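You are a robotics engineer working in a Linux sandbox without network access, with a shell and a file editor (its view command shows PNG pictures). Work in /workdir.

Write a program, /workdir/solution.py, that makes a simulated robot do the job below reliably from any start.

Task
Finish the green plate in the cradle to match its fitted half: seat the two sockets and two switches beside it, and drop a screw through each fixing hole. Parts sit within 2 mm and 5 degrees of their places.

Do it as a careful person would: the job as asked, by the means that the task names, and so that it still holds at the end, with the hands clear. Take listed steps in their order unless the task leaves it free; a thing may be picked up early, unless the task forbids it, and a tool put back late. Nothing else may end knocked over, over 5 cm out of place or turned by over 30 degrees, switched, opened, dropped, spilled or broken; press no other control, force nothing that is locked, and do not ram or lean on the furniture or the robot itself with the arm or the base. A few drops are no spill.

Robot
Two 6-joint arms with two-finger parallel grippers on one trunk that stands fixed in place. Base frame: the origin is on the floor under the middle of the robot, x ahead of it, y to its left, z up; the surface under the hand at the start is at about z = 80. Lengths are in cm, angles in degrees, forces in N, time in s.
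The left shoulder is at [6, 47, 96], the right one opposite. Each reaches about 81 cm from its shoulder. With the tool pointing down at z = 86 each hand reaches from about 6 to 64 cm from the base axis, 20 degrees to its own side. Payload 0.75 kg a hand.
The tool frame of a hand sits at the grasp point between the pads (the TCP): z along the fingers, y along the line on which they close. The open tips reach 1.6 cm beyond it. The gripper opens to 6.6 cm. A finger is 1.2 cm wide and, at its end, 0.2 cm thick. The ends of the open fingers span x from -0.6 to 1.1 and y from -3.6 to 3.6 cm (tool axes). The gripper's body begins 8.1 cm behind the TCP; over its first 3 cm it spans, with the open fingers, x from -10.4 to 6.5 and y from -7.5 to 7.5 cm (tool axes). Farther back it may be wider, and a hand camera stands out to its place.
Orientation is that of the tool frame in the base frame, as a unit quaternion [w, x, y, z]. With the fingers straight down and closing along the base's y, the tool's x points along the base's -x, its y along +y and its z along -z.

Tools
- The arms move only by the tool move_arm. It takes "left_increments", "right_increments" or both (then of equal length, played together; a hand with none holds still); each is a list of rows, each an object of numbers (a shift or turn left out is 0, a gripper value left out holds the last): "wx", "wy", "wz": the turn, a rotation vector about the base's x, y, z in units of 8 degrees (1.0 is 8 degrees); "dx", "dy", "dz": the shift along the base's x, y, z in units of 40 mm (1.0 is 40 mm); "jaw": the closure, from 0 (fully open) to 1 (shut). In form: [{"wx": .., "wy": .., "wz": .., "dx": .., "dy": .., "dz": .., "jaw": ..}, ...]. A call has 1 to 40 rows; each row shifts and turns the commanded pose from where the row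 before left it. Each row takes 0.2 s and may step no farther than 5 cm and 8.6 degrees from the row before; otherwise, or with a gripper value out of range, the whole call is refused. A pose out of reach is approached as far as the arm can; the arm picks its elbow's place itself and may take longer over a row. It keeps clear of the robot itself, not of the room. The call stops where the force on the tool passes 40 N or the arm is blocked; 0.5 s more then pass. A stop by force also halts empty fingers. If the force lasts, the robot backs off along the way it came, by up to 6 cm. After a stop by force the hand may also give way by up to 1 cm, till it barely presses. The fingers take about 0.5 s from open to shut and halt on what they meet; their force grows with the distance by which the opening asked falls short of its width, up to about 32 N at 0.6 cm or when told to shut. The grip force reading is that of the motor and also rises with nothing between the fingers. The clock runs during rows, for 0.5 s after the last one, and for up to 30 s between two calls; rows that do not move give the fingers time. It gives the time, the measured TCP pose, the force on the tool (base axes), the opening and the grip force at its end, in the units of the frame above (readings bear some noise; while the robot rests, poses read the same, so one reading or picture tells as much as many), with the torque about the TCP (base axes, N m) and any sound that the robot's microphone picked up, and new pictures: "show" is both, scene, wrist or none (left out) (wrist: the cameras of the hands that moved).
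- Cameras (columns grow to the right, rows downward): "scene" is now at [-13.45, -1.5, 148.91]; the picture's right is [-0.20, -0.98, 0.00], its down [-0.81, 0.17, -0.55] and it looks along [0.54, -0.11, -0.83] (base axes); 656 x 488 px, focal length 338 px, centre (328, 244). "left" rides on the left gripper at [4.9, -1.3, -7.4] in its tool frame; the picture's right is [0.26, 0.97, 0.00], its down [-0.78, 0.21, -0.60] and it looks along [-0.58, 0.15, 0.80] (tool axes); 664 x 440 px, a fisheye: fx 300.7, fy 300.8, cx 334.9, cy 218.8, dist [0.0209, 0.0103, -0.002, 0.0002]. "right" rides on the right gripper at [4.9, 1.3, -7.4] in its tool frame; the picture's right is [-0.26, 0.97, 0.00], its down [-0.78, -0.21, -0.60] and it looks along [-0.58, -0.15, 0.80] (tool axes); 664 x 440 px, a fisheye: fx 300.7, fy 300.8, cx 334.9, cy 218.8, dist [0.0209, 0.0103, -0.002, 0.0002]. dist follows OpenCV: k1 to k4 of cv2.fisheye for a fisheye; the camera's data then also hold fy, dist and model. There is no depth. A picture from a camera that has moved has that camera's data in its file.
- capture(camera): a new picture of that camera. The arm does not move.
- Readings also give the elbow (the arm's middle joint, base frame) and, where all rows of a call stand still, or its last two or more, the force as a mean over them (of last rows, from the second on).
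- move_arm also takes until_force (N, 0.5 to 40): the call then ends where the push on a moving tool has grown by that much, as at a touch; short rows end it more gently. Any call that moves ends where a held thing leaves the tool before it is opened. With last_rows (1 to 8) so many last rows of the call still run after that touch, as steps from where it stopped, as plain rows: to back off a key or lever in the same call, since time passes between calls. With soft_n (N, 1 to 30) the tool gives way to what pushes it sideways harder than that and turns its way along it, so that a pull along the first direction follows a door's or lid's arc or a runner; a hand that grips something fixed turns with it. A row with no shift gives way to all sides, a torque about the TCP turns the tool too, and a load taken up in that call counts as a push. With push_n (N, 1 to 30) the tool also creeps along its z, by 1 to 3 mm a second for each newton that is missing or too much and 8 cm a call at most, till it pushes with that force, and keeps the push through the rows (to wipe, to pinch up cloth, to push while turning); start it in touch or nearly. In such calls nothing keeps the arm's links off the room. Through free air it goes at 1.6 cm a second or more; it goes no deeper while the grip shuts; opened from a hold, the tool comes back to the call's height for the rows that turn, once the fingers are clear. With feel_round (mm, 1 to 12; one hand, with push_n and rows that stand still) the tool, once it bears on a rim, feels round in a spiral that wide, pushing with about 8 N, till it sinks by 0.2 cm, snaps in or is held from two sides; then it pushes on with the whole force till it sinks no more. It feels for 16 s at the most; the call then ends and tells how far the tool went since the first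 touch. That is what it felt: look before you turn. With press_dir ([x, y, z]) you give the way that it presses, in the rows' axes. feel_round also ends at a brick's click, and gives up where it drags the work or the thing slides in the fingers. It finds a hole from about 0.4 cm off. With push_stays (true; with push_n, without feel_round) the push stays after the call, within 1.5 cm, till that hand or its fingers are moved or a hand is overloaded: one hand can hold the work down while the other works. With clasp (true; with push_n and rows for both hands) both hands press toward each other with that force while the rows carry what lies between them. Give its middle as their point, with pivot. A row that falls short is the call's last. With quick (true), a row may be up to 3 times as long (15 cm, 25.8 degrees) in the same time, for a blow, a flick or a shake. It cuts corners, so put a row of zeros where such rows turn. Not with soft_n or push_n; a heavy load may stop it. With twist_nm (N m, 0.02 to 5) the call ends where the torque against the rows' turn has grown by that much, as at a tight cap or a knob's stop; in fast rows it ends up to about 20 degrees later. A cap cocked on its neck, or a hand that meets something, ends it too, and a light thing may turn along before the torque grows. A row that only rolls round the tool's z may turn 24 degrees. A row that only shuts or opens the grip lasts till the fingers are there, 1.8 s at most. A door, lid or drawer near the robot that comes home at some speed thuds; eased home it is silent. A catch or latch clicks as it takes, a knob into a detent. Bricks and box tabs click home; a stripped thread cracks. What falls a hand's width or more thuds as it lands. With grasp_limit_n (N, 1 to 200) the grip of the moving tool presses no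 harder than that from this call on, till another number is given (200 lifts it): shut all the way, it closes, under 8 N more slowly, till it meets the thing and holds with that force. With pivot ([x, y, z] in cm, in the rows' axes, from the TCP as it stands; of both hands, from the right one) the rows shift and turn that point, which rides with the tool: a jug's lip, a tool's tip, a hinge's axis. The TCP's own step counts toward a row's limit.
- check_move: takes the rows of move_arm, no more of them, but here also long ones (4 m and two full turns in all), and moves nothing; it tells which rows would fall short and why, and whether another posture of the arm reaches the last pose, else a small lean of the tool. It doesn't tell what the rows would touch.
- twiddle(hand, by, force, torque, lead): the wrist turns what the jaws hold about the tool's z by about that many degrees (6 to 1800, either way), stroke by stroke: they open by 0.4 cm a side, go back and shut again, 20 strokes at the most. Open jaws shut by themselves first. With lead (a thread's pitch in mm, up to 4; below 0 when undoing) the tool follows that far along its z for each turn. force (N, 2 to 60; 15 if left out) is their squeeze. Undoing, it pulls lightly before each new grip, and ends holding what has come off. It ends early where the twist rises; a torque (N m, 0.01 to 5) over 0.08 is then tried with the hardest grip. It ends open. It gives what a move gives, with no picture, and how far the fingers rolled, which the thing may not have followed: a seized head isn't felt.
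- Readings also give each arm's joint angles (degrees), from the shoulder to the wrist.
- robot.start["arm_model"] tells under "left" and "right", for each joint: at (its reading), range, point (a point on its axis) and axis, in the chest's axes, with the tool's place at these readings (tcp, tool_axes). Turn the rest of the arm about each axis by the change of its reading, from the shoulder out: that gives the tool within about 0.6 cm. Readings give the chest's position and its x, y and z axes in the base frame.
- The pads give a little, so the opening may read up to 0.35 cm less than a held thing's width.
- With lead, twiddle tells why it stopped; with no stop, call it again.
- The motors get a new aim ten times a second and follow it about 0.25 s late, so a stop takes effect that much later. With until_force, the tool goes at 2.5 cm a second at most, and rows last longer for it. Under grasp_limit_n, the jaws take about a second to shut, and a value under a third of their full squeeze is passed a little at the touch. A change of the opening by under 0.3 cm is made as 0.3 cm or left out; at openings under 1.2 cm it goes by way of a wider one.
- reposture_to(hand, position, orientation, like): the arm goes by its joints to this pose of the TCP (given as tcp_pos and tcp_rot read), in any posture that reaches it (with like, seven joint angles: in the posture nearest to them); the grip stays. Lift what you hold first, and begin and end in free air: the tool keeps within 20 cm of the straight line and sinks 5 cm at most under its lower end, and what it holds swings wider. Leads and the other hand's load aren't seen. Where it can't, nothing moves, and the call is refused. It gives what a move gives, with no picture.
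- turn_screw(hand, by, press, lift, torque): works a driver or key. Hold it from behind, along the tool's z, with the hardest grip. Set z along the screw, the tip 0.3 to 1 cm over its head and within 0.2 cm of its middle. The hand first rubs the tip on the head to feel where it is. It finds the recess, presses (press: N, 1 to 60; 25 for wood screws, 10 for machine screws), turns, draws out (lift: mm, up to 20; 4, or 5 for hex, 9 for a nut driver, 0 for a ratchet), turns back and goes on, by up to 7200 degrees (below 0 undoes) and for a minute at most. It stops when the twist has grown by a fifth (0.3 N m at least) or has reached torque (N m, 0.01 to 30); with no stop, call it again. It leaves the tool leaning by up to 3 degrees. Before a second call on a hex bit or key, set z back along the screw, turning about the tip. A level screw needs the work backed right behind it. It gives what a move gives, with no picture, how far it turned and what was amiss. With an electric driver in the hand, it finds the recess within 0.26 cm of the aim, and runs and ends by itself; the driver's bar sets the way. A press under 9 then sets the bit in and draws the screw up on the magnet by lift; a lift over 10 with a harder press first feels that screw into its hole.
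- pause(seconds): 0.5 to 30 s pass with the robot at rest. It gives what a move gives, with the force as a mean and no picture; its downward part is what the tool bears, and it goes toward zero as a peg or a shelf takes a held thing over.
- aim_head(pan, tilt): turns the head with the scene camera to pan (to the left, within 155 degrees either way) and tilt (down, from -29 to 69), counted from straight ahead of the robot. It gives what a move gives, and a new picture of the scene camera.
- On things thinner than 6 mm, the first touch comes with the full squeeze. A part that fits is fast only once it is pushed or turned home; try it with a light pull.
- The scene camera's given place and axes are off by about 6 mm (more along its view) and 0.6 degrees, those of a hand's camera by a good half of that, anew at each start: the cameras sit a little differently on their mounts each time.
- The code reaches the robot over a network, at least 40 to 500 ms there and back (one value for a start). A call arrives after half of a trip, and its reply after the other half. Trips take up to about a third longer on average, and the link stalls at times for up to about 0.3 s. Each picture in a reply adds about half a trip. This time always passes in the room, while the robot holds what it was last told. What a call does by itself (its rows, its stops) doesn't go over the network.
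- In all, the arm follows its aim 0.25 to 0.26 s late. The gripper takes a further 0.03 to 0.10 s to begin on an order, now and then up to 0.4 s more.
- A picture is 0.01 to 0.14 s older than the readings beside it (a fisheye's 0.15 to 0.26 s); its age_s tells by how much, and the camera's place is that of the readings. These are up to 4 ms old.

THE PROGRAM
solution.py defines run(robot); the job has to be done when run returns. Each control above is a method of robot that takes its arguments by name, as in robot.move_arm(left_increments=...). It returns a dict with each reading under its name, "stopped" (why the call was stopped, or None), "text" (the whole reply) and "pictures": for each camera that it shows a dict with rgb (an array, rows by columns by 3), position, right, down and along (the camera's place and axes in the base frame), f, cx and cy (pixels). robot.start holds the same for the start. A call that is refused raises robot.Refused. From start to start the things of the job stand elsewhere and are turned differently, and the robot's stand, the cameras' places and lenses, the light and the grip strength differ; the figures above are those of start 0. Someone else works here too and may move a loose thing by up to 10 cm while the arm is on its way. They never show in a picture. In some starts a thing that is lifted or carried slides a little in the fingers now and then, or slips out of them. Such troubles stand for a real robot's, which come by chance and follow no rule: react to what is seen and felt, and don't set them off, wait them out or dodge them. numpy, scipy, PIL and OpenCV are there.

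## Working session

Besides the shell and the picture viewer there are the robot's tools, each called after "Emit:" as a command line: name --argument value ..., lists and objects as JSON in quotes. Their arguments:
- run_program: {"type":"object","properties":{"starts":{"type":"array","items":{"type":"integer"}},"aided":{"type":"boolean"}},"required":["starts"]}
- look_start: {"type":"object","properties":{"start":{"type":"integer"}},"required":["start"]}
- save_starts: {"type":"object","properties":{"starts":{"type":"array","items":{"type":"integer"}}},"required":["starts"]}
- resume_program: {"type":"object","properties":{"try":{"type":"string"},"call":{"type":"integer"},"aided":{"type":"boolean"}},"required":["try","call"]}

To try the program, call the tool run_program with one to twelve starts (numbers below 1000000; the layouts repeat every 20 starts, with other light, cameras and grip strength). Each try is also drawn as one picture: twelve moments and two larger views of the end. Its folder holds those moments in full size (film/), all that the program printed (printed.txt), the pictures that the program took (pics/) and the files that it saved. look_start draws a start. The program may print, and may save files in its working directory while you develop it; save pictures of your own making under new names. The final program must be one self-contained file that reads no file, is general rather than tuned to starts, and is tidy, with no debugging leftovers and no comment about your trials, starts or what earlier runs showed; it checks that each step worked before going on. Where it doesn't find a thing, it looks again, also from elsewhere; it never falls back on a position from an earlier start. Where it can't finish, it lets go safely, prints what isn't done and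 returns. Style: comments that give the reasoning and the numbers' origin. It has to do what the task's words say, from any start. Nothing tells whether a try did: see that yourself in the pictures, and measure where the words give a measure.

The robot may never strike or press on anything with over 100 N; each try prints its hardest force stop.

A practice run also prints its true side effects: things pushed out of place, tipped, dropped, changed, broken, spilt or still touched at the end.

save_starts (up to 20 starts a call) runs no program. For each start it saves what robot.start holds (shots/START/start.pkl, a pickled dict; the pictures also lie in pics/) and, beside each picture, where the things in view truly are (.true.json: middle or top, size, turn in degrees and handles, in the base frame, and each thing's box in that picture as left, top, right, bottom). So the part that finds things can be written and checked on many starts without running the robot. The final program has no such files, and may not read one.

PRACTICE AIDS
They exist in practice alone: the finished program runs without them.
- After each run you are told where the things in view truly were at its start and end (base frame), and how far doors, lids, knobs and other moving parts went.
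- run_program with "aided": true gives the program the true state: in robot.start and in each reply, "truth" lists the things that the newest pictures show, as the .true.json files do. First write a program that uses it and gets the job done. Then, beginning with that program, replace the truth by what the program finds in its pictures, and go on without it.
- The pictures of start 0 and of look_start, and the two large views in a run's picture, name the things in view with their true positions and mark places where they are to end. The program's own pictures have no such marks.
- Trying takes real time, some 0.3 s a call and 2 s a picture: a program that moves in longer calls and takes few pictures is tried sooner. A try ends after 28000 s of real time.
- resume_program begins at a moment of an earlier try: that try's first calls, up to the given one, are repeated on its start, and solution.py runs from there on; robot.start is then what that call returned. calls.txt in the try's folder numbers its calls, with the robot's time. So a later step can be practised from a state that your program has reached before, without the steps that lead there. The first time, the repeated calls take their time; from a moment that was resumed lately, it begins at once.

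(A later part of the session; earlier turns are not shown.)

```bash
cd /workdir && cat src/z_job.py src/k_scene.py
```

```text
# ---------------------------------------------------------------- the job

class Job:
    def __init__(self, robot):
        self.place = Workplace(robot)
        self.parts, self.screws = PartWork(self.place), ScrewWork(self.place)
        self.troubles = Trouble, robot.Refused
        self.surveyed = False

    def persist(self, step, left, allowed):
        """Repeats a step while something is left for it, unless it fails so often."""
        for _ in range(4 * allowed):
            if not left():
                return
            checkpoint(self)  #DEV
            try:
                step()
            except self.troubles as trouble:
                say(self.place.robot.n, str(trouble)[-75:])  #DEV
                self.free_hands()
                allowed -= 1
                if allowed == 0:
                    raise
                print(f"Trying again: {trouble}.")
        if left():
            raise Trouble("the work does not get on")

    def free_hands(self):
        """Sets down what a hand still holds, and lifts the hands clear."""
        for arm in (self.place.left, self.place.right):
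            if isinstance(arm.holds, Part):
                self.parts.lost = arm.hand[:3, 3]
            elif arm.holds is not None:
                self.screws.lost = arm.hand[:3, 3]
            if arm.opening < 0.1:
                arm.holds = None
            rise = PLATE_TOP + 3 - arm.hand[2, 3]
            if arm.holds is None and arm.jaw > 0.9:
                arm.release(arm.opening + 1.2, max(rise, 0.5))
            elif rise > 0:
                arm.line(shifted(arm.hand, rise * Z), pace=0.7, free=False)
            try:
                if isinstance(arm.holds, Part):
                    self.parts.set_down(arm, arm.holds)
                elif arm.holds is not None:
                    self.screws.set_down()
            except self.troubles as trouble:
                print(f"Letting go: {trouble}.")
                say(self.place.robot.n, "letting go", str(trouble)[-75:])  #DEV
                arm.release(arm.opening + 1.2)

    def survey(self):
        self.screws.spot(self.place.survey())
        self.surveyed = True

    def do(self):
        self.persist(self.survey, lambda: not self.surveyed, 3)
        self.persist(self.parts.step, lambda: self.place.empty, 10)
        for _ in range(3):
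            self.persist(self.screws.step, lambda: self.screws.open, 12)
            self.screws.review()
            if not self.screws.open:
                return

    def finish(self):
        """Takes the hands away and tells what is not done."""
        place = self.place
        for arm in (place.right, place.left):
            try:
                place.park(arm)
            except self.troubles as trouble:
                print(f"The {arm.side} hand stays where it is: {trouble}.")
        if place.empty or self.screws.open:
            kinds = [kind for kind, _ in place.empty]
            print(f"Not done: {kinds.count('socket')} socket(s), {kinds.count('switch')} switch(es), {len(self.screws.open)} screw(s).")
        else:
            print("All four parts are seated, with a screw in each fixing hole.")


def run(robot):
    job = Job(robot)
    try:
        job.do()
    except job.troubles as trouble:
        print(f"Giving up: {trouble}.")
        say("gave up", robot.n, trouble)  #DEV
    job.finish()


# ---------------------------------------------------------------- the workplace

class Workplace:
    """The arms, the cameras and what is known of the table."""
    HIGH = TABLE + 8.0           # a travel height well over all that stands in reach
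    OTHERS = 11.0                # other people's work begins this far behind the plate's middle
    # Places to look at, in the plate's frame: the plate, the strip before it, the table beyond its empty end.
    ROUND = [(-12, -14), (-14, -17), (-14, -24), (-13, -33), (-6, -35), (3, -33), (-6, -27), (3, -24),
             (-6, -19), (3, -14), (-2, -7), (-13, -5), (-2, 2), (-13, 6)]

    def __init__(self, robot):
        self.robot = robot
        self.left, self.right = Arm(robot, "left"), Arm(robot, "right")
        self.scene_lens = Lens(robot.start["pictures"]["scene"])
        self.cloth = self.plate = self.block = None
        self.empty = list(SLOTS)
        self.parts, self.screws = [], []     # the loose ones

    def obstacles(self):
        """The poses and boxes of all that stands on the table."""
        boxes = [(self.plate, box) for box in (*CRADLE_PIECES, ROW)] + [(self.block, BLOCK)]
        boxes += [(thing.T, thing.box) for thing in self.parts + self.screws]
        return [(T, box) for T, box in boxes if T is not None]

    def floor(self, points):
        """The height of the surface under each point."""
        on_plate = apply(inv(self.plate), points)
        on_block = self.block is not None and within(apply(inv(self.block), points), 0 * Z, *(2 * BLOCK[1, :2] - 0.2))
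        return np.select([within(on_plate, 0 * Z, *(2 * ROW[1, :2])), within(on_plate, 0 * Z, *PLATE_SIZE), on_block],
                         [FACE, PLATE_TOP, BLOCK_TOP], TABLE)[()]

    def clearance(self, T, opening, floor=TABLE):
        """The room that a hand at T has: the least of the fingers' distance from what rises over the floor
        and the gripper body's from things and table, less 1 cm, as its shape is known only roughly."""
        fingers, body = (apply(T, points) for points in hand_points(opening))
        room = body[:, 2].min() - TABLE - 1
        for at, box in self.obstacles():
            room = min(room, box_distance(body, at, box).min() - 1)
            if box_corners(at, box)[:, 2].max() > floor + 0.25:
                room = min(room, box_distance(fingers, at, box).min())
        return room

    def free_spots(self, thing, arm):
        """Bare places on the cloth near a thing, where this arm can set it down and the right
        one take it upright (26 to 52 cm from a shoulder). The best come first."""
        spots = grid_points((-28, 0), 40, 1.5, TABLE - PLATE_TOP).reshape(-1, 3)
        spots = apply(self.plate, spots[spots[:, 0] < self.OTHERS - 4])
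        room = np.min([box_distance(spots, T, box) for T, box in self.obstacles()], 0)
        room = np.minimum(room, np.add(self.cloth.inland(spots), 2))
        right, own = (np.linalg.norm((spots - one.chain.shoulder)[:, :2], axis=1) for one in (self.right, arm))
        cost = (np.maximum(np.abs(right - 39) - 13, 0) + np.maximum(np.abs(own - 39) - 13, 0) + np.maximum(7 - room, 0)
                + 0.1 * np.linalg.norm(spots - thing.T[:3, 3], axis=1))
        good = (room > 4.2) & (right < 58)
        if not good.any():
            raise Trouble("there is no room to set a thing down")
        return spots[good][np.argsort(cost[good])]

    def park(self, arm):
        """Takes a hand straight ahead of its shoulder, out of the other's way and the head's view."""
        goal = pose(aimed(0), arm.chain.shoulder + (26, 0, 3))
        if np.abs(between(arm.hand, goal) * [1, 1, 1, 20, 20, 20]).max() > 4:
            arm.travel(goal, self.HIGH)

    def make_way(self, arm):
        """Readies an empty hand for work: the other one parks, and its own fingers open."""
        self.park(self.left if arm is self.right else self.right)
        arm.set_jaw(arm.WIDE)

    def overview(self, target):
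        """A picture from the head, turned to the target. The plate, once known, sets it right."""
        way = target - self.robot.start["pictures"]["scene"]["position"]
        reply = self.robot.aim_head(pan=float(bearing(way)), tilt=float(min(angle(way, Z) - 90, 68)))
        view = View(reply["pictures"]["scene"], self.scene_lens)
        if self.plate is not None:
            plate = find_plate([view], self.plate[:3, 3], 4, [yaw_of(self.plate)], 0.2, 0.4, self.empty)
            if plate is not None:
                view.T = shifted(view.T, (self.plate - plate)[:3, 3])
        return view

    def picture(self, arm):
        view = View(self.robot.capture(camera=arm.side)["pictures"][arm.side], arm.lens)
        view.q, view.opening = arm.q, arm.opening
        view.T, view.read = arm.hand @ arm.mount, arm.chain.forward(arm.q) @ arm.mount
        view.free = np.float32(~grown(finger_mask(arm.lens, arm.mount, arm.opening), 3)
                               & (arm.lens.all_rays[..., 2] > 0.5))
        view.pattern, view.is_cloth = cloth_pattern(view)
        self.mask_fixtures(view)
        return view

    def mask_fixtures(self, view):
        """Wood looks like the yellow stripes, but stands higher and would mislead the map."""
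        view.is_cloth *= view.free
        for T, box in ((self.plate, CRADLE + [0 * Z, 0.6 * Z]), (self.block, BLOCK)):
            if T is not None:
                view.is_cloth *= ~grown(hull_mask(view.lens, box_corners(inv(view.T) @ T, box)), 12)

    def look(self, arm):
        """A picture with its camera's true pose, from which the arm learns its own."""
        view = self.picture(arm)
        view.located = self.cloth.locate(view, 24 if arm.sightings else 64, 0.55)
        print("   look", self.robot.n, arm.side, view.located, getattr(view, "blocks", 0), round(getattr(view, "share", 0), 2), between(arm.hand, view.T @ inv(arm.mount))[:3].round(2))  #DEV
        if view.located:
            arm.note(view.q, view.T)
            arm.learn()
        return view

    def lookout(self, arm, target, distance, swing=0, slant=0):
        """A hand pose whose camera has the target in the free part of its picture, with the
        line of sight as near to this slant from the plumb line as the arm's reach allows."""
        sight = turn(Y, -12) @ Z
        yaw = bearing(target - arm.chain.shoulder) + swing
        for tilt in sorted((12, 24, 0, 36, -12, -24, -36), key=lambda tilt: abs(abs(tilt - 12) - slant)):
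            R = aimed(yaw, tilt)
            T = pose(R, target - R @ (distance * sight + arm.mount[:3, 3]))
            T[2, 3] = max(T[2, 3], PLATE_TOP + 3.5)
            if arm.posture(T) is not None:
                return T
        return None

    def visit(self, arm, target, distance, swing=0, slant=0):
        """A picture from such a lookout, or None if there is none in reach."""
        T = self.lookout(arm, target, distance, swing, slant)
        if T is None:
            return None
        self.make_way(arm)
        arm.travel(T, self.HIGH)
        return self.look(arm)

    def cover(self, arm, target):
        """Extends the map to the target, in steps that overlap what is known of it. An arm that
        has not found itself on the map yet begins with a look at the known part, which the
        right one first carries to where both reach, beside the plate's fitted end."""
        if not arm.sightings:
            shared = apply(self.plate, (-10, 20, TABLE - PLATE_TOP))
            self.cover(self.right, np.array([min(shared[0], 38), np.clip(shared[1], -3, 3), TABLE]))
        for _ in range(6):
            middles = np.array(self.cloth.middles)
            way = (target - middles) * (1, 1, 0)
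            k = np.argmin(np.linalg.norm(way, axis=1))
            distance = np.linalg.norm(way[k])
            if distance < 7 and arm.sightings:
                return
            steps = (min(distance, 11),) if arm.sightings else (0, 5, 10)
            view = next(filter(None, (self.visit(arm, middles[k] + step * unit(way[k]), 20) for step in steps)), None)
            if view is None or not view.located:
                return
            self.cloth.add(view)

    def survey(self):
        """Finds the plate and the block and maps the cloth round them. Gives the pictures."""
        self.cloth, self.plate, self.block = Cloth(), None, None
        for arm in (self.left, self.right):
            self.park(arm)
            view = View(self.robot.start["pictures"][arm.side], arm.lens)
            view.opening = self.robot.start[arm.side + "_opening"]
            arm.mount = fit_mount(arm.mount, [view])
        for least, y in itertools.product((0.55, 0.35), (-15, -45, 25)):
            scene = self.overview(np.array([40, y, TABLE]))
            plate = find_plate([scene], (40, y), 35, np.arange(0, 360, 4), 0.4, least)
            if plate is not None:
                break
        else:
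            raise Trouble("the green plate is not in view")

        arm, views = self.right, []
        for k, spot in enumerate(self.ROUND):
            T = self.lookout(arm, apply(plate, (*spot, TABLE - PLATE_TOP)), 18)
            if T is None:
                continue
            arm.set_jaw((6.6, 5.5, 4.4)[k % 3])
            arm.travel(T, self.HIGH)
            view = self.picture(arm)
            if not views or self.cloth.locate(view, 48, 0.35):
                views.append(view)
                self.cloth.add(view)
                if len(views) in (2, 3, 6):
                    self.settle_map(arm, views)
        arm.mount = fit_mount(arm.mount, views)
        print("located", len(views))  #DEV
        self.settle_map(arm, views)
        self.plate = find_plate(views, plate[:3, 3], 7, yaw_of(plate) + np.arange(-10, 11), 0.2, 0.5)
        if self.plate is None:
            raise Trouble("the hand's camera does not find the plate")
        self.block = find_block(views, self.plate)
        for view in views:
            self.mask_fixtures(view)
        self.settle_map(arm, views)
        self.block = find_block(views, self.plate)
        return views

    def settle_map(self, arm, views):
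        """Fits the map's pictures together, and the arm's errors to them. Pictures alone leave
        the scale open: it comes from the plate, once that is found."""
        adjust(views)
        if self.plate is not None:
            self.fit_plate(views, (10, 6, 3))
            ratios, weights = [], []
            for view in views:
                T, share, count = fit_outlines(self.plate, lambda T: plate_sightings(view, T, self.empty),
                                               stiffness(2, 0.02), (4, 2, 2))
                ratios.append((view.eye[2] - T[2, 3] + PLATE_TOP - TABLE) / (view.eye[2] - TABLE))
                weights.append(1e-9 + (share > 0.6) * count ** 2 * np.linalg.norm(view.eye - apply(T, -6 * Y)) ** -8.0 * 20 ** 8)
            scale, middle = np.average(ratios, weights=weights), apply(self.plate, (TABLE - PLATE_TOP) * Z)
            print("scale", scale, np.round(ratios, 3), np.round(weights / np.sum(weights), 2))  #DEV
            for view in views:
                view.T = shifted(view.T, (scale - 1) * (view.eye - middle))
            self.fit_plate(views, (4, 2))
        self.cloth = Cloth(views)
        arm.sightings = []
        for view in views:
            arm.note(view.q, view.T)
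        arm.learn()

    def plate_views(self):
        """Two close pictures of the half that is to be fitted."""
        views = [self.visit(self.right, apply(self.plate, y * Y), 14) for y in (-4, -10)]
        return [view for view in views if view is not None]

    def fit_plate(self, views, reaches):
        T, share, count = fit_outlines(self.plate, lambda T: [s for v in views for s in plate_sightings(v, T, self.empty)],
                                       stiffness((1, 1, 1e-4), (1e-3, 1e-3, 5)), reaches)
        print("fit plate", between(self.plate, T).round(3), round(share, 2), count)  #DEV
        if share > 0.4:
            self.plate = T
        return share > 0.4
```

```bash
cd /workdir && cat src/h_arm.py src/g_chain.py
```

```text
class Trouble(Exception):
    """A step did not work; the caller looks again and retries, or gives up."""


class Lag:
    """By how much the joints rest short of their command, learnt from every move (Kalman).

    Its five causes, six numbers each: the offset of the robot's aim from ours, sag under
    load, friction, the growth of friction with load, and a remainder that goes with the place.
    """
    # Means and spreads are those of slow ramps of each joint in both ways (cm and degrees).
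    FRICTION = np.radians([0.33, 0.3, 0.3, 0.1, 0.1, 0.3])
    GROWTH = np.radians([0, 0.004, 0.003, 0, 0, 0])
    SPREAD = np.r_[0.5, 0.5, 0.5, np.radians([1, 1, 1] + [0, 0.01, 0.02, 0.05, 0.05, 0] + [0.12] * 6
                                            + [0, 0.003, 0.003, 0.01, 0.01, 0] + [0.15] * 6)]
    DRIFT = np.r_[0.003, 0.003, 0.003, np.radians([0.03] * 3), np.zeros(24)]
    JERK = np.radians([0.1, 0.13, 0.16, 0.15, 0.15, 0.2])

    def __init__(self, chain):
        self.chain = chain
        self.causes = np.r_[np.zeros(12), self.FRICTION, self.GROWTH, np.zeros(6)]
        self.doubt = np.diag(self.SPREAD ** 2)

    def terms(self, q, way):
        load = self.chain.loads(q)
        weight = np.array([1, 1, 1, 20, 20, 20.0])
        J = self.chain.jacobian(q)[1] * weight[:, None]
        back = np.linalg.solve(J.T @ J + np.eye(6), J.T * weight)
        return np.hstack([back, np.diag(load), np.diag(way), np.diag(way * np.abs(load)), np.eye(6)])

    def command(self, q, way=np.zeros(6)):
        """The command at which the joints slide through q in this way (1, -1), or rest (0)."""
        return q + self.terms(q, way) @ self.causes

    def learn(self, q, way, command, travelled):
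        kept = np.r_[np.ones(24), np.full(6, np.exp(-travelled / 0.4))]
        self.causes = self.causes * kept
        self.doubt = self.doubt * np.outer(kept, kept) + np.diag(self.SPREAD ** 2 * (1 - kept ** 2) + self.DRIFT ** 2)
        H = self.terms(q, way)
        noise = self.JERK + (way == 0) * 2 * self.FRICTION
        gain = self.doubt @ H.T @ np.linalg.inv(H @ self.doubt @ H.T + np.diag(noise ** 2))
        self.causes = self.causes + gain @ (command - q - H @ self.causes)
        self.doubt = self.doubt - gain @ H @ self.doubt


class Arm:
    """One arm: where its hand truly is, and how to get it somewhere in spite of friction."""
    WIDE = 6.6
    # Corners of the gripper's body in the hand frame, from the robot's description.
    BODY = np.array([[x, y, -9.65] for x in (-10.7, 6.3) for y in (-7.5, 7.5)])

    def __init__(self, robot, side):
        self.robot, self.side = robot, side
        self.chain = Chain(robot.start, side)
        self.lag = Lag(self.chain)
        self.command = self.chain.rest.copy()
        self.jaw = 0.0
        self.holds = None
        self.take(robot.start)
        picture = robot.start["pictures"][side]
        self.lens = Lens(picture)
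        self.mount = inv(self.chain.forward(self.q)) @ View(picture, self.lens).read
        self.sightings = []                  # readings and true camera pose of located pictures
        self.errors = np.zeros(self.error_terms(self.q).shape[1])
        self.rest_error = np.zeros(6)

    def take(self, reply):
        """Notes a reply. The joints read to 0.1 degree only; the TCP's reading refines them."""
        q = np.radians(np.array(reply[self.side + "_joint angles"])[Chain.USED])
        w, *xyz = reply[self.side + "_tcp_rot"]
        hand = pose(Rotation.from_quat([*xyz, w]).as_matrix(), reply[self.side + "_tcp_pos"]) @ Chain.TIPS
        T, J = self.chain.jacobian(q)
        weight = np.array([150, 150, 150, 1700, 1700, 1700.0])
        A = np.vstack([J * weight[:, None], 2000 * np.eye(6)])
        self.q = q + np.linalg.lstsq(A, np.r_[between(T, hand) * weight, np.zeros(6)], rcond=None)[0]
        self.opening, self.force = reply[self.side + "_opening"], reply[self.side + "_force"]

    # ------------------------------------------------------------ true pose

    def error_terms(self, q):
        """How the hand's true pose departs from its reading, per usual amount of each
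        cause: joint zeros and scales, sag, the place of the base, the hand's own set."""
        T, J = self.chain.jacobian(q)
        base = np.vstack([motion_matrix((T[:3, 3] - self.chain.shoulder)[None])[0], np.eye(6)[3:]])
        return np.hstack([J * 0.05, J * np.sin(q) * 0.005, J * np.cos(q) * 0.005,
                          J * self.chain.loads(q) * 0.001, base * [1, 1, 0.3, 0.003, 0.003, 0.02],
                          np.kron(np.eye(2), T[:3, :3]) * [0.1, 0.1, 0.1, 0.01, 0.01, 0.01]])

    def note(self, q, camera):
        self.sightings.append((self.chain.forward(q), self.error_terms(q), camera))

    def learn(self):
        """Fits those causes to all located pictures (good to 0.2 mm and 0.1 degree). What is
        left in the newest is kept too, so that hand and target agree with that picture."""
        weight = np.array([50, 50, 50, 500, 500, 500.0])
        A = np.concatenate([terms * weight[:, None] for _, terms, _ in self.sightings])
        b = np.concatenate([between(read, camera @ inv(self.mount)) * weight
                            for read, _, camera in self.sightings])
        trust = np.ones(len(b))
        for _ in range(3):
            self.errors = np.linalg.solve(A.T * trust @ A + np.eye(A.shape[1]), A.T * trust @ b)
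            trust = 1 / (1 + ((b - A @ self.errors) / 3) ** 2)
        self.rest_error = (b - A @ self.errors)[-6:] / weight

    def error(self, q):
        return self.error_terms(q) @ self.errors + self.rest_error

    def hand_at(self, q):
        return nudged(self.chain.forward(q), self.error(q))

    @property
    def hand(self):
        return self.hand_at(self.q)

    def solve(self, goal, q):
        """The joints near q at which the hand truly has this pose, or None."""
        for _ in range(3):
            if q is not None:
                q = self.chain.inverse(nudged(goal, -self.error(q)), q)
        return q

    def posture(self, goal):
        """The joints for a pose that the arm takes with ease, else None: 8 degrees off the
        joints' ends, elbow and wrist bent, and the gripper's body off the arm's own foot."""
        q = self.solve(goal, self.chain.seed(goal))
        if q is None or min((q - self.chain.low).min(), (self.chain.high - q).min()) < np.radians(8):
            return None
        near = apply(goal, np.vstack([self.BODY, self.BODY * [1, 0, 1], self.BODY * [0, 1, 1]])) - self.chain.shoulder
        if q[2] < np.radians(38) or q[4] < np.radians(18) or abs(q[3]) > 1.6 or np.hypot(*near.T[:2]).min() < 12:
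            return None
        return q

    # ------------------------------------------------------------ moving

    def send(self, commands, **options):
        """Plays joint commands as rows. The robot keeps its aim to 0.01 cm, so the rows are
        differences of rounded places; else the roundings would add up."""
        tcp = [self.chain.forward(q) @ inv(Chain.TIPS) for q in [self.command] + commands]
        rows = []
        for A, B in zip(tcp, tcp[1:]):
            shift, spin = B[:3, 3].round(2) - A[:3, 3].round(2), np.degrees(between(A, B)[3:])
            parts = int(max(np.linalg.norm(shift) / 4.9, np.linalg.norm(spin) / 8.4)) + 1
            values = np.r_[shift / 4, spin / 8] / parts
            rows += [dict(zip(("dx", "dy", "dz", "wx", "wy", "wz"), values.tolist()), jaw=self.jaw)] * parts
        for k in range(0, len(rows), 40):
            reply = self.robot.move_arm(**{self.side + "_increments": rows[k:k + 40]}, **options)
            self.take(reply)
            if reply["stopped"]:
                self.command = self.q.copy()
                self.lag.doubt[:6, :6] += np.diag(Lag.SPREAD[:6] ** 2)
                raise Trouble(f"the {self.side} arm {reply['stopped'].split(';')[0]}")
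        self.command = commands[-1]

    def follow(self, path, free=True):
        """Takes the joints along a path. Each is commanded ahead by its friction while it
        moves and left without strain at the end, so that it does not creep. Only a move
        through free air tells of the lag; a joint that stayed stuck has at least the friction that held it."""
        path = np.array([self.q, *path])
        steps = np.diff(path, axis=0)
        ways = np.sign(steps) * (np.abs(steps) > 1e-6) * (np.ptp(path, axis=0) > np.radians(0.08))
        commands = [self.lag.command(q, way) for q, way in zip(path[1:], ways)]
        relaxed = self.lag.command(path[-1])
        self.send(commands + [commands[-1], relaxed])
        if free:
            run = np.zeros(6)
            for step in steps:
                run = np.where(step * run < 0, 0, run) + step
            run += self.q - path[-1]
            short = path[-1] - self.q
            stuck = (np.abs(run) < np.radians(0.2)) & (np.abs(short) > np.radians(0.3))
            way = np.where(stuck, np.sign(short), np.sign(run) * (np.abs(run) > np.radians(0.2)))
            driven = np.where(way * ways[-1] > 0, commands[-1], relaxed)
            self.lag.learn(self.q, way, driven, np.abs(path[-1] - path[0]).max())

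    def glide(self, postures, pace=3.0, free=True):
        """Passes through the postures at up to `pace` cm a row and eases into the last one:
        joints that arrive slowly come to rest nearest to where they should."""
        postures = np.array([self.q, *postures])
        poses = [self.chain.forward(q) for q in postures]
        moves = np.array([between(A, B) for A, B in zip(poses, poses[1:])])
        lengths = np.maximum(np.linalg.norm(moves[:, :3], axis=1), 25 * np.linalg.norm(moves[:, 3:], axis=1))
        marks = np.r_[0, np.cumsum(lengths + 1e-6)]
        stations, step = [0.0], 0.25
        while stations[-1] < marks[-1]:
            step = min(pace, 2 * step, max(0.4 * (marks[-1] - stations[-1]), 0.1))
            stations.append(stations[-1] + step)
        self.follow(np.transpose([np.interp(stations[1:], marks, joint) for joint in postures.T]), free)

    def straight(self, goals, q):
        """Postures along straight lines from q through these poses."""
        postures, start = [], self.hand_at(q)
        for goal in goals:
            move = between(start, goal)
            count = int(np.linalg.norm(move * [1, 1, 1, 15, 15, 15]) / 1.5) + 1
            for k in range(count):
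                q = self.solve(nudged(start, move * (k + 1) / count), q)
                if q is None:
                    raise Trouble(f"out of the {self.side} arm's reach")
                postures.append(q)
            start = goal
        return postures

    def line(self, *goals, pace=1.5, free=True):
        self.glide(self.straight(goals, self.q), pace, free)

    def settle(self, goal, tolerance, back, tries=6):
        """Goes to a pose till the fingertips are within the tolerance (hand axes) of it. A joint
        that has stopped does not start again by a hair, so every second try backs off first.
        In free air the upward force reads under 4 N; what a blocked arm has learnt is void."""
        lag = copy.copy(self.lag)
        for k in range(tries):
            self.line(*[shifted(goal, back)] * (k > 0 and k % 2 == 0), goal, pace=1.0)
            error = apply(inv(goal), self.hand[:3, 3])
            print("   settle", k, error.round(2), self.force[2])  #DEV
            if (np.abs(error) < tolerance).all():
                return
            if self.force[2] > 7 and self.hand[2, 3] - goal[2, 3] > 0.25:
                self.lag = lag
                raise Trouble(f"the {self.side} hand has met something")

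    def travel(self, goal, floor):
        """Goes to a pose: up till the fingertips are at the floor height, across by the
        joints with the gripper's body over that height too, and down."""
        end = self.posture(goal)
        if end is None:
            raise Trouble(f"out of the {self.side} arm's reach")

        def lifted(T):
            lowest = min(apply(T, [3.3 * Y, -3.3 * Y])[:, 2].min(), apply(T, self.BODY)[:, 2].min())
            return shifted(T, Z * max(0, floor - lowest))
        up, down = self.straight([lifted(self.hand)], self.q), self.straight([lifted(goal)], end)[::-1]
        across = []
        for q in np.linspace(up[-1], down[0], int(np.abs(up[-1] - down[0]).max() / 0.1) + 2)[1:-1]:
            raised = self.solve(lifted(self.hand_at(q)), q)
            across.append(q if raised is None else raised)
        self.glide(up + across + down + [end])

    def set_jaw(self, opening):
        """The fingers take this opening during the next move."""
        self.jaw = float(np.clip(1 - opening / self.WIDE, 0, 1))

    def grip(self, opening, rows=3, **options):
        self.set_jaw(opening)
        self.send([self.command] * rows, **options)

    def release(self, opening, rise=4):
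        """Lets go without strain in the arm, which would else jump, and lifts the hand."""
        self.follow([self.q], free=False)
        self.grip(opening)
        self.holds = None
        self.line(shifted(self.hand, rise * Z))


# ---------------------------------------------------------------- the arms

def aimed(yaw, tilt=0.0):
    """The hand's axes. At 0, 0 the fingers point down and close along y, with the camera on
    the near side. A tilt turns them about that closing line; above 0 the camera rises."""
    return turn(Z, yaw) @ turn(Y, tilt) @ np.diag([-1.0, 1, -1])


def bearing(v):
    return np.degrees(np.arctan2(v[1], v[0]))


class Chain:
    """An arm's kinematics, from the joints to the hand frame: the tool's axes, with the
    origin midway between the ends of the fingertips."""
    USED = [0, 1, 3, 4, 5, 6]                     # the model's third joint is a blank
    TIPS = pose(None, (0.27, 0, 1.55))            # the hand frame in the tool frame

    def __init__(self, start, side):
        model = start["arm_model"][side]
        chest = pose(np.array(start["chest axes"]).T, start["chest position"])
        self.rest = np.radians(np.array(model["at"])[self.USED])
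        self.low, self.high = np.radians(np.array(model["range"])[self.USED]).T
        self.points = apply(chest, np.array(model["point"])[self.USED])
        self.axes = unit(np.array(model["axis"])[self.USED] @ chest[:3, :3].T)
        axes = Rotation.from_matrix(np.array(model["tool_axes"]).T).as_matrix()
        self.hand = chest @ pose(axes, model["tcp"]) @ self.TIPS
        self.shoulder = self.points[1]

    def links(self, q):
        """The hand's pose, and a point and the direction of each joint's axis."""
        T, points, axes = np.eye(4), [], []
        for point, axis, change in zip(self.points, self.axes, q - self.rest):
            points.append(T[:3, :3] @ point + T[:3, 3])
            axes.append(T[:3, :3] @ axis)
            R = cv2.Rodrigues(axis * change)[0]
            T = T @ pose(R, point - R @ point)
        return T @ self.hand, np.array(points), np.array(axes)

    def forward(self, q):
        return self.links(q)[0]

    def jacobian(self, q):
        T, points, axes = self.links(q)
        return T, np.vstack([np.cross(axes, T[:3, 3] - points).T, axes.T])

    def loads(self, q):
        """Gravity's torque on each joint, with upper arm, forearm and hand weighing 1 each."""
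        T, points, axes = self.links(q)
        load = np.zeros(6)
        for a, b, borne in ((points[1], points[2], 2), (points[2], points[4], 3), (points[4], T[:3, 3], 6)):
            load[:borne] += (np.cross((a + b) / 2 - points[:borne], -Z) * axes[:borne]).sum(1)
        return load

    def seed(self, goal):
        """The usual elbow-up posture, with the waist and the last joint turned to the goal."""
        q = np.radians([0.0, 15, 95, 0, 70, 0])
        for k in (0, 5):
            T, points, axes = self.links(q)
            a, b = (M[:3, 1] if k else M[:3, 3] - points[0] for M in (T, goal))
            q[k] = np.radians((bearing(b) - bearing(a) + 180) % 360 - 180) * np.sign(axes[k, 2])
        return np.clip(q, self.low, self.high)

    def inverse(self, goal, q):
        """The joints near q that give this hand pose, or None."""
        weight = np.array([1, 1, 1, 20, 20, 20.0])
        for _ in range(25):
            T, J = self.jacobian(q)
            error, J = between(T, goal) * weight, J * weight[:, None]
            if np.abs(error).max() < 1e-3:
                return q
            step = np.linalg.solve(J.T @ J + 0.2 * np.eye(6), J.T @ error)
            q = np.clip(q + step * min(1, 0.4 / np.abs(step).max()), self.low, self.high)
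        return None
```

```bash
cd /workdir && cat src/e_models.py src/d_edges.py; cat dev/rec.py dev/t_full.py dev/t_stray.py
```

```text
# ---------------------------------------------------------------- the things' shapes
# All sizes are measured on the things, in close pictures. The plate's frame lies in the
# middle of its top, x across it and y toward the fitted half. A part's frame lies in the
# middle of its face, x along it; seated, its axes are the plate's.

PLATE_TOP = TABLE + 2.85
PLATE_SIZE = (7.8, 30.3)
SLOTS = [("socket", -2.33), ("switch", -5.85), ("switch", -8.11), ("socket", -11.63)]
CUT_OUT = {"socket": (3.574, 3.27), "switch": (3.574, 1.275)}
PART_LENGTH = 5.6
PART_WIDTH = {"socket": 4.5, "switch": 2.2}
PART_TOP = TABLE + 2.05          # a loose part stands on its terminals
FLANGE = 0.5
FACE = PLATE_TOP + FLANGE        # of a seated part
FIXING = 2.3                     # the fixing holes lie this far from a part's middle
SOCKET_HOLES = [(1.154, 0, 0.71), (-0.197, 0.922, 0.46), (-0.197, -0.922, 0.46),
                (-1.098, 0.84, 0.46), (-1.098, -0.84, 0.46)]     # x, y, diameter; earth first
# Boxes, as two opposite corners. The cradle is a board with a U-shaped support at each end.
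CRADLE = np.array([[-4.8, -16.4, -2.85], [4.8, 16.4, 0.15]])
CRADLE_PIECES = np.array([[[-4.8, -16.4, -2.85], [4.8, 16.4, -2.2]], [[-3.9, -16.4, -2.85], [3.9, 16.4, 0]],
                          [[-4.8, -16.4, -2.85], [4.8, -12.8, 0.15]], [[-4.8, 12.8, -2.85], [4.8, 16.4, 0.15]]])
ROW = np.array([[-2.8, -13.9, 0], [2.8, 13.9, FLANGE]])          # round the seated parts
BLOCK = np.array([[-2.8, -5.6, -1.4], [2.8, 5.6, 0]])            # the wooden block with holes for screws
BLOCK_TOP = TABLE + 1.4


def finger_outline(opening, eye):
    """The fingers' sharp edges that stand against the background, in the hand frame."""
    pieces = []
    for s in (1, -1):
        def inner(d):
            return np.array([-0.49 - 0.359 * d, s * (opening / 2 + 0.102 * d), -d])

        def outer(d):
            return np.array([0.49 + 0.198 * d, s * (opening / 2 + 0.206 + 0.448 * d), -d])
        pieces.append(segment(outer(0.2), outer(2.3), -s * Y, 0.08))
        if opening > 2 and s * eye[1] < opening / 2 - 0.5:
            pieces.append(segment(inner(0), inner(0) + 0.98 * X, -Z, 0.05, 0.12))
            pieces.append(segment(inner(0.3), inner(3.5), s * Y, 0.1))
    return np.concatenate(pieces)


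def hull_mask(lens, corners):
    """The pixels that a convex body covers, given its corners in the camera's frame."""
    flat = corners[:, :2] / np.maximum(corners[:, 2:], 0.05)
    ring = cv2.convexHull(np.float32(flat))[:, 0]
    ring = unit(np.c_[ring, np.ones(len(ring))])
    rim = np.concatenate([np.linspace(a, b, 12) for a, b in zip(ring, np.roll(ring, -1, 0))])
    return cv2.fillPoly(np.zeros(lens.pixels.shape[:2], np.uint8), [np.int32(lens.project(rim).round())], 1) > 0


def finger_mask(lens, mount, opening):
    """The pixels that the fingers cover: each is a wedge on a block."""
    mask = False
    for s in (1, -1):
        wedge = [(x, y, -d) for d in (0, 7.2) for x in (-0.49 - 0.359 * d, 0.49 + 0.198 * d)
                 for y in (0.102 * d, 0.206 + 0.448 * d)]
        block = [(x, y, -d) for x in (-1.8, 1.8) for y, d in ((0.6, 7.9), (1.6, 4.5), (3.5, 5.0), (4.0, 7.9))]
        for body in (wedge, block):
            mask = mask | hull_mask(lens, apply(inv(mount), (np.array(body) + opening / 2 * Y) * [1, s, 1]))
    return mask


def fit_mount(mount, views):
    """The camera's pose in the hand frame, from how the fingers show at several openings."""
    frames = []
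    for view in views:
        frame = copy.copy(view)
        frame.T = np.eye(4)
        frames.append((frame, 60 * np.log(view.high + 20)))

    def sightings(T):
        return [(frame, image, finger_outline(frame.opening, inv(T)[:3, 3]), 12, None) for frame, image in frames]
    T, share, _ = fit_outlines(inv(mount), sightings, stiffness(0.5, 0.1), (24, 16, 8, 4, 2))
    print("mount", share, between(mount, inv(T)).round(3))  #DEV
    return inv(T) if share > 0.5 else mount


def plate_sightings(view, T, empty):
    """The plate's rim, and the cut-outs and holes of the slots that are still empty."""
    rim = rectangle(np.zeros(3), *PLATE_SIZE, 0.25, 1.0)
    found = [(view, view.green, rim, 10, view.free)]
    for kind, y in empty:
        inner = [rectangle(y * Y, *CUT_OUT[kind], 0.15, 0.2, -1)] + [hole((x, y, 0), 0.39, 8) for x in (FIXING, -FIXING)]
        found.append((view, view.rgb[..., 1], np.concatenate(inner), 10, view.free))
    return found


def part_holes(kind):
    return [(FIXING, 0, 0.32), (-FIXING, 0, 0.32)] + SOCKET_HOLES * (kind == "socket")


def darkness(view, points):
    """How much darker than its surroundings the picture is at each point: near 1 in a hole."""
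    return sample(view.pits, view.project(points))


def holes_show(view, kind, T):
    """The mean darkness where a part at T has its holes: about 0.6 if they are there, under 0.1 if 2 mm off."""
    return darkness(view, apply(T, np.multiply(part_holes(kind), (1, 1, 0)))).mean()


def part_sightings(view, T, kind):
    """A part's holes and the rim of its face. The rim is rounded, so the edge that shows
    moves round it with the line of sight; a side that faces the camera ends in a second edge."""
    eye, bevel = apply(inv(T), view.eye), 0.08
    half = np.array([PART_LENGTH, PART_WIDTH[kind], 0]) / 2
    face = [hole((x, y, 0), size) for x, y, size in part_holes(kind)]
    sides = []
    for out in (X, -X, Y, -Y):
        along = np.cross(Z, out)
        centre = out * (half - bevel) - bevel * Z
        grazed = unit(np.cross(along, eye - centre))
        top = centre + bevel * (grazed if grazed[2] > 0 else unit(out - grazed[2] * Z))
        face.append(segment(top - along * half, top + along * half, out, 0.15, 0.25))
        if grazed[2] < -0.3:
            bottom = centre - (FLANGE - 2 * bevel) * Z + bevel * grazed
            sides.append(segment(bottom - along * half, bottom + along * half, grazed, 0.3, 0.25))
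    found = [(view, view.low, np.concatenate(face), 10, view.free)]
    return found + [(view, 100 * view.low / (view.high + 10), outline, 8, view.free) for outline in sides]


def fit_part(view, kind, T, prior, reaches=(8, 4, 2, 2)):
    return fit_outlines(T, lambda T: part_sightings(view, T, kind), prior, reaches)


def fit_seated(view, kind, seat):
    """The same for a part that lies in its slot, where it has about 1 mm of play."""
    return fit_part(view, kind, seat, stiffness((0.1, 0.1, 0.001), (0.01, 0.01, 1)), (5, 3, 2))


def part_pieces(kind):
    """The boxes of a part's flange, and of its body from the terminals to the rocker."""
    flange, body = np.array([PART_LENGTH, PART_WIDTH[kind]]) / 2, np.array(CUT_OUT[kind]) / 2 - 0.1
    return np.array([[[*-flange, -FLANGE], [*flange, 0]], [[*-body, TABLE - PART_TOP], [*body, 0.35 * (kind == "switch")]]])


def grid_points(centre, half, cell, z):
    """A level grid of world points; its columns run along x and its rows along y."""
    steps = np.arange(-round(half / cell), round(half / cell) + 1) * cell
    x, y = np.meshgrid(centre[0] + steps, centre[1] + steps)
    return np.dstack([x, y, np.full(x.shape, z)])


def within(points, centre, length, width):
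    return (np.abs(points[..., :2] - centre[:2]) < (length / 2, width / 2)).all(-1)


def laid_out(views, layers, points):
    """The pictures' layers at these world points, as a mean in which near views count most."""
    total, weight = 0, 1e-9
    for view in views:
        uv = view.project(points)
        seen = (sample(view.free, uv) * (((points - view.eye) / 20) ** 2).sum(-1) ** -2)[..., None]
        total = total + seen * np.dstack([sample(np.float32(layer), uv) for layer in layers(view)])
        weight = weight + seen
    return np.float32(total / weight)


def find_shape(views, layers, stencil, size, centre, reach, z, yaws, cell, least):
    """Lays the pictures' layers out on the level z and slides and turns a stencil over them.
    Gives the matches that score at least so much of 1, best first, as (score, pose)."""
    points = grid_points(centre, reach + size, cell, z)
    image = laid_out(views, layers, points)
    best, best_yaw = -np.inf, 0
    for yaw in yaws:
        weights = np.float32(np.dstack(stencil(grid_points((0, 0), size, cell, 0) @ turn(Z, yaw))))
        scores = cv2.matchTemplate(image, weights, cv2.TM_CCORR) / weights.clip(0).sum()
        best, best_yaw = np.maximum(best, scores), np.where(scores > best, yaw, best_yaw)
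    rim = len(weights) // 2
    return [(best[v, u], pose(turn(Z, best_yaw[v, u]), points[v + rim, u + rim]))
            for v, u in peaks(best, least, int(0.6 * rim))]


def find_plate(views, centre, reach, yaws, cell, least, empty=SLOTS):
    """The green plate, told from other green things by its size and its white half.
    It scores 0.7 to 0.9, less under glare, and they score under 0.5."""
    def layers(view):
        return view.leafy, view.white * ~view.leafy

    def stencil(points):
        plate, fitted = within(points, 0 * Y, *PLATE_SIZE), within(points, 7 * Y, PART_LENGTH, 13.8)
        cut = np.any([within(points, y * Y, *CUT_OUT[kind]) for kind, y in SLOTS], 0)
        for kind, y in set(SLOTS) - set(empty):
            fitted |= within(points, y * Y, PART_LENGTH, PART_WIDTH[kind])
        around = within(points, 0 * Y, *np.add(PLATE_SIZE, 3))
        green = plate & ~fitted & ~cut
        return green - 0.5 * (around & ~green), fitted - 0.5 * (plate & ~fitted)
    found = find_shape(views, layers, stencil, 17, centre, reach, PLATE_TOP, yaws, cell, least)
    print("plate", [(round(s, 2), T[:2, 3]) for s, T in found])  #DEV
    return found[0][1] if found else None


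def find_block(views, plate):
    """The wooden block that holds screws: a brown patch of its size with cloth all round."""
    def layers(view):
        r, g, b = cv2.split(blur(view.rgb, 0.7))
        return (r > 1.1 * g) & (r < 1.9 * g) & (g > 1.1 * b), view.magenta

    def stencil(points):
        top, around = (within(points, 0 * Y, *(2 * BLOCK[1, :2] + rim)) for rim in (0, 2))
        return top - 0.5 * (around & ~top), -1.0 * top
    found = find_shape(views, layers, stencil, 7, apply(plate, -28 * Y), 14, BLOCK_TOP,
                       yaw_of(plate) + np.arange(-90, 90, 6), 0.2, 0.55)
    if not found:
        return None
    rim = rectangle(-0.04 * Z, *(2 * BLOCK[1, :2] - 0.04), 0.2, 0.5)          # its edges are rounded
    T, share, _ = fit_outlines(found[0][1], lambda T: [(view, view.rgb[..., 1], rim, 8, view.free) for view in views],
                               stiffness((1, 1, 1e-4), (1e-3, 1e-3, 5)), (8, 4, 2))
    print("block", round(found[0][0], 2), (inv(plate) @ T)[:2, 3], round(share, 2))  #DEV
    return T if share > 0.3 else found[0][1]


def box_corners(T, box):
    return apply(T, [(x, y, z) for x in box[:, 0] for y in box[:, 1] for z in box[:, 2]])


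def box_distance(points, T, box):
    local = apply(inv(T), points)
    return np.linalg.norm(local - np.clip(local, *box), axis=-1)


def kept_over(T, opening, level):
    """A hand's pose, raised if need be till its lowest fingertip corner is on this level."""
    return shifted(T, Z * max(level + 0.5 * abs(T[2, 0]) + (opening / 2 + 0.2) * abs(T[2, 1]) - T[2, 3], 0))


def hand_points(opening):
    """Points on the fingers and on the front of the gripper's body, in the hand frame."""
    fingers = [(x, s * (opening / 2 + y), -d) for s in (1, -1) for d in (0, 0.5, 1, 1.5, 2.2, 3, 4, 5)
               for x in (-0.49 - 0.359 * d, 0, 0.49 + 0.198 * d) for y in (0.102 * d, 0.206 + 0.448 * d)]
    body = [(x, y, -9.65) for x in np.linspace(-10.7, 6.3, 9) for y in np.linspace(-7.5, 7.5, 9)]
    return np.array(fingers), np.array(body)


# ---------------------------------------------------------------- fitting outlines
# An outline is an array n x 3 x 3: for each of n points its place, its tangent and
# the direction in which the picture gets darker across it.

def segment(a, b, darker, spacing, trim=0.0):
    a, b = np.array(a, float), np.array(b, float)
    length, along = np.linalg.norm(b - a), unit(b - a)
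    steps = np.linspace(trim, length - trim, max(2, int(length / spacing)))
    return np.array([[a + s * along, along, darker] for s in steps])


def rectangle(centre, length, width, spacing, trim, sign=1):
    """A level rectangle, bright inside (sign 1) or dark inside (sign -1)."""
    x, y = X * length / 2, Y * width / 2
    return np.concatenate([segment(centre + u - v, centre + u + v, sign * unit(u), spacing, trim)
                           for u, v in ((x, y), (-x, y), (y, x), (-y, x))])


def hole(centre, diameter, count=12):
    return np.array([[centre + out * diameter / 2, np.cross(Z, out), -out] for out in circle(1, count)])


def placed(T, outline):
    outline = outline @ T[:3, :3].T
    outline[:, 0] += T[:3, 3]
    return outline


def find_edges(view, image, outline, reach, contrast, free=None):
    """Seeks each point's edge within `reach` pixels across it.

    Gives the edge's pixel, the direction of the search, whether the point could be seen
    (`free` marks such pixels) and whether an edge was there.
    """
    points = outline[:, 0]
    uv = view.project(points)
    along = unit(view.project(points + 0.01 * outline[:, 1]) - uv + 1e-12)
    across = np.c_[-along[:, 1], along[:, 0]]
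    across *= np.sign(((view.project(points + 0.01 * outline[:, 2]) - uv) * across).sum(1))[:, None]
    steps = np.arange(-reach - 1, reach + 1.01, 0.5)
    lines = uv[:, None] + steps[None, :, None] * across[:, None]
    profile = sample(image, lines)
    fall = (profile[:, :-4] + profile[:, 1:-3] - profile[:, 3:-1] - profile[:, 4:]) / 3
    steps = steps[2:-2]
    free = np.ones(image.shape, np.float32) if free is None else free
    clear = sample(free, lines)[:, 2:-2] > 0.99
    best = np.argmax(fall * clear * (1 - 0.3 * (steps / reach) ** 2), 1)
    k, rows = np.clip(best, 1, len(steps) - 2), np.arange(len(uv))
    a, b, c = fall[rows, k - 1], fall[rows, k], fall[rows, k + 1]
    offset = steps[k] + 0.25 * np.clip((c - a) / np.maximum(2 * b - a - c, 1e-9), -1, 1)
    seen = clear[:, len(steps) // 2]
    found = seen & (best == k) & (b > contrast) & clear[rows, k - 1] & clear[rows, k + 1]
    return uv + offset[:, None] * across, across, seen, found


def fit_outlines(T, sightings, prior, reaches, guess=None):
    """Moves the pose T till its outlines lie on the pictures' edges.

    sightings(T) lists (view, image, outline, contrast, free). `prior` is the 6 x 6 weight
    that ties T to the guess. Gives the pose, the share of the visible points that lie
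    within a pixel of an edge, and the number of those.
    """
    guess = T if guess is None else guess
    for reach in reaches:
        matches, visible = [], 0
        for view, image, outline, contrast, free in sightings(T):
            uv, across, seen, found = find_edges(view, image, placed(T, outline), reach, contrast, free)
            matches.append((view, outline[found, 0], uv[found], across[found]))
            visible += seen.sum()
        for scale in (reach / 2, reach / 4, reach / 6):
            errors, J = [], []
            for view, model, uv, across in matches:
                points = apply(T, model)
                errors.append(((uv - view.project(points)) * across).sum(1))
                J.append((across[:, None] @ view.gain(points) @ motion_matrix(points - T[:3, 3]))[:, 0])
            errors, J = np.concatenate(errors), np.concatenate(J)
            JW = J.T / (1 + (errors / max(scale, 0.5)) ** 2)
            T = nudged(T, np.linalg.solve(JW @ J + prior, JW @ errors + prior @ between(T, guess)))
    on_edge = int((np.abs(errors) < 1).sum())
    return T, on_edge / max(visible, 1), on_edge


def stiffness(shift, degrees):
    """The prior of a pose that is known to these amounts (each one number or three)."""
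    return np.diag(np.r_[np.ones(3) * shift, np.radians(np.ones(3) * degrees)] ** -2.0)
import pickle, time, traceback
np.set_printoptions(precision=3,suppress=True,linewidth=200)
class Recorder:
    def __init__(s,robot):
        s.r=robot;s.start=robot.start;s.Refused=robot.Refused;s.f=open('rec.pkl','wb');s.put('start',{},robot.start);s.truth=robot.start.get('truth',[]);s.n=0
    def put(s,name,kw,r):
        r=dict(r);r['pictures']={k:{**p,'rgb':cv2.imencode('.png',np.asarray(p['rgb'],np.uint8),[cv2.IMWRITE_PNG_COMPRESSION,1])[1]} for k,p in r.get('pictures',{}).items()}
        if s.f.tell()>3e7: s.f=open(f'rec_{s.n:04d}.pkl','wb')
        pickle.dump((name,kw,r),s.f);s.f.flush()
    def __getattr__(s,name):
        def f(**kw):
            r=getattr(s.r,name)(**kw);s.n+=1;s.put(name,kw,r);s.truth=r.get('truth',[]);return r
        return f
_run=run
def run(robot):
    if type(robot).__name__=='Replay': return main(robot)
    R=Recorder(robot);t=time.process_time()
    try: main(R)
    except Exception: traceback.print_exc()
    finally:
        import resource
        print('cpu',round(time.process_time()-t),'MB',resource.getrusage(0).ru_maxrss>>10)
import builtins
_LOG=open('log.txt','w')
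def print(*a,**k):
    builtins.print(*a,**k,file=_LOG,flush=True)
say=builtins.print
def checkpoint(job):
    global J;J=job
    R=J.place.robot
    print('=====',R.n,len(J.place.empty),len(J.screws.open))
    if CKPT and type(R).__name__=='Replay' and R.n in CKPT: dump((J.place,J),f'/workdir/st/{R.name}_{R.n}.pkl')
CKPT=globals().get('CKPT',())
def verdict(J):
    R=J.place.robot;W=J.place
    W.overview(apply(W.plate,-10*Y));T=list(R.truth)
    W.right.set_jaw(6.6);W.right.travel(W.lookout(W.right,apply(W.plate,-7*Y),15),W.HIGH);W.picture(W.right);T+=R.truth
    W.right.travel(W.lookout(W.right,apply(W.plate,(2,-2,0)),15),W.HIGH);W.picture(W.right);T+=R.truth
    pl=[t for t in T if t['name']=='half-fitted plate'][0];P=inv(pose(turn(Z,pl['yaw']+90),[*pl['centre'][:2],PLATE_TOP]))
    bad=[]
    for kind,y in SLOTS:
        ok=[t for t in T if kind in t['name'] and np.abs(apply(P,t['centre'])-(0,y,-.55 if kind=='socket' else -.37)).max()<.21 and t['tilt']<4 and abs((t['yaw']-pl['yaw']+90)%(360 if kind=='socket' else 180)-90)<5]
        if not ok: bad.append((kind,y))
        for x in (FIXING,-FIXING):
            s=[apply(P,t['centre'])[2].round(2) for t in T if t['name']=='fixing screw' and np.abs(apply(P,t['centre'])[:2]-(x,y)).max()<.3]
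            print('screw',kind,y,x,s)
            if not s or s[0]>-.1: bad.append((x,y,s[:1]))
    say('VERDICT','OK' if not bad else (len(bad),bad[:2]))
def main(robot):
    globals().get('_run',run)(robot)
    if robot.truth: verdict(J)
_look=Workplace.look;_LK=open('looks.pkl','wb')
def _logged(self,arm):
    v=_look(self,arm)
    pickle.dump(dict(n=self.robot.n,side=arm.side,T=v.T,opening=v.opening,mount=arm.mount,plate=self.plate,block=self.block,located=v.located,open=list(J.screws.open),empty=list(self.empty),holds=arm.holds is not None),_LK);_LK.flush()
    return v
Workplace.look=_logged
# after t_res.py: lets screws fall on the plate and takes the review's pictures
def main(robot):
    name=resumed(robot);S=J.screws;W=J.place;S.missed=[];rng=np.random.default_rng(SEED)
    _insert=ScrewWork.insert;done=set()
    def insert(self,slot,x):
        if len(done)>=NDROP or (slot,x) in done: return _insert(self,slot,x)
        done.add((slot,x))
        at=apply(W.plate,(x*rng.uniform(.75,.85),slot[1]+rng.uniform(-.5,.5),FLANGE+.05))
        T=self.plumb(at);R=turn(turn(Z,rng.uniform(0,360))@X,14)
        T=pose(R@T[:3,:3],at+R@(T[:3,3]-at))
        self.arm.line(shifted(T,Z),T);say(robot.n,'DROP');return True
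    ScrewWork.insert=insert
    _review=ScrewWork.review
    def review(self):
        _review(self)
        say('  true',[(apply(inv(W.plate),t['centre']).round(1).tolist(),t['tilt']) for t in robot.truth if t['name']=='fixing screw' and (t['tilt']>12 or t['centre'][2]>82.8) and np.abs(apply(inv(W.plate),t['centre'])+7*Y).max()<11])
    ScrewWork.review=review
    try:
        for _ in range(3):
            J.persist(S.step,lambda:S.open,16);S.review()
            if not S.open: break
    except Trouble as e: say('gave up',e)
    verdict(J)
SEED,NDROP=1,6
```

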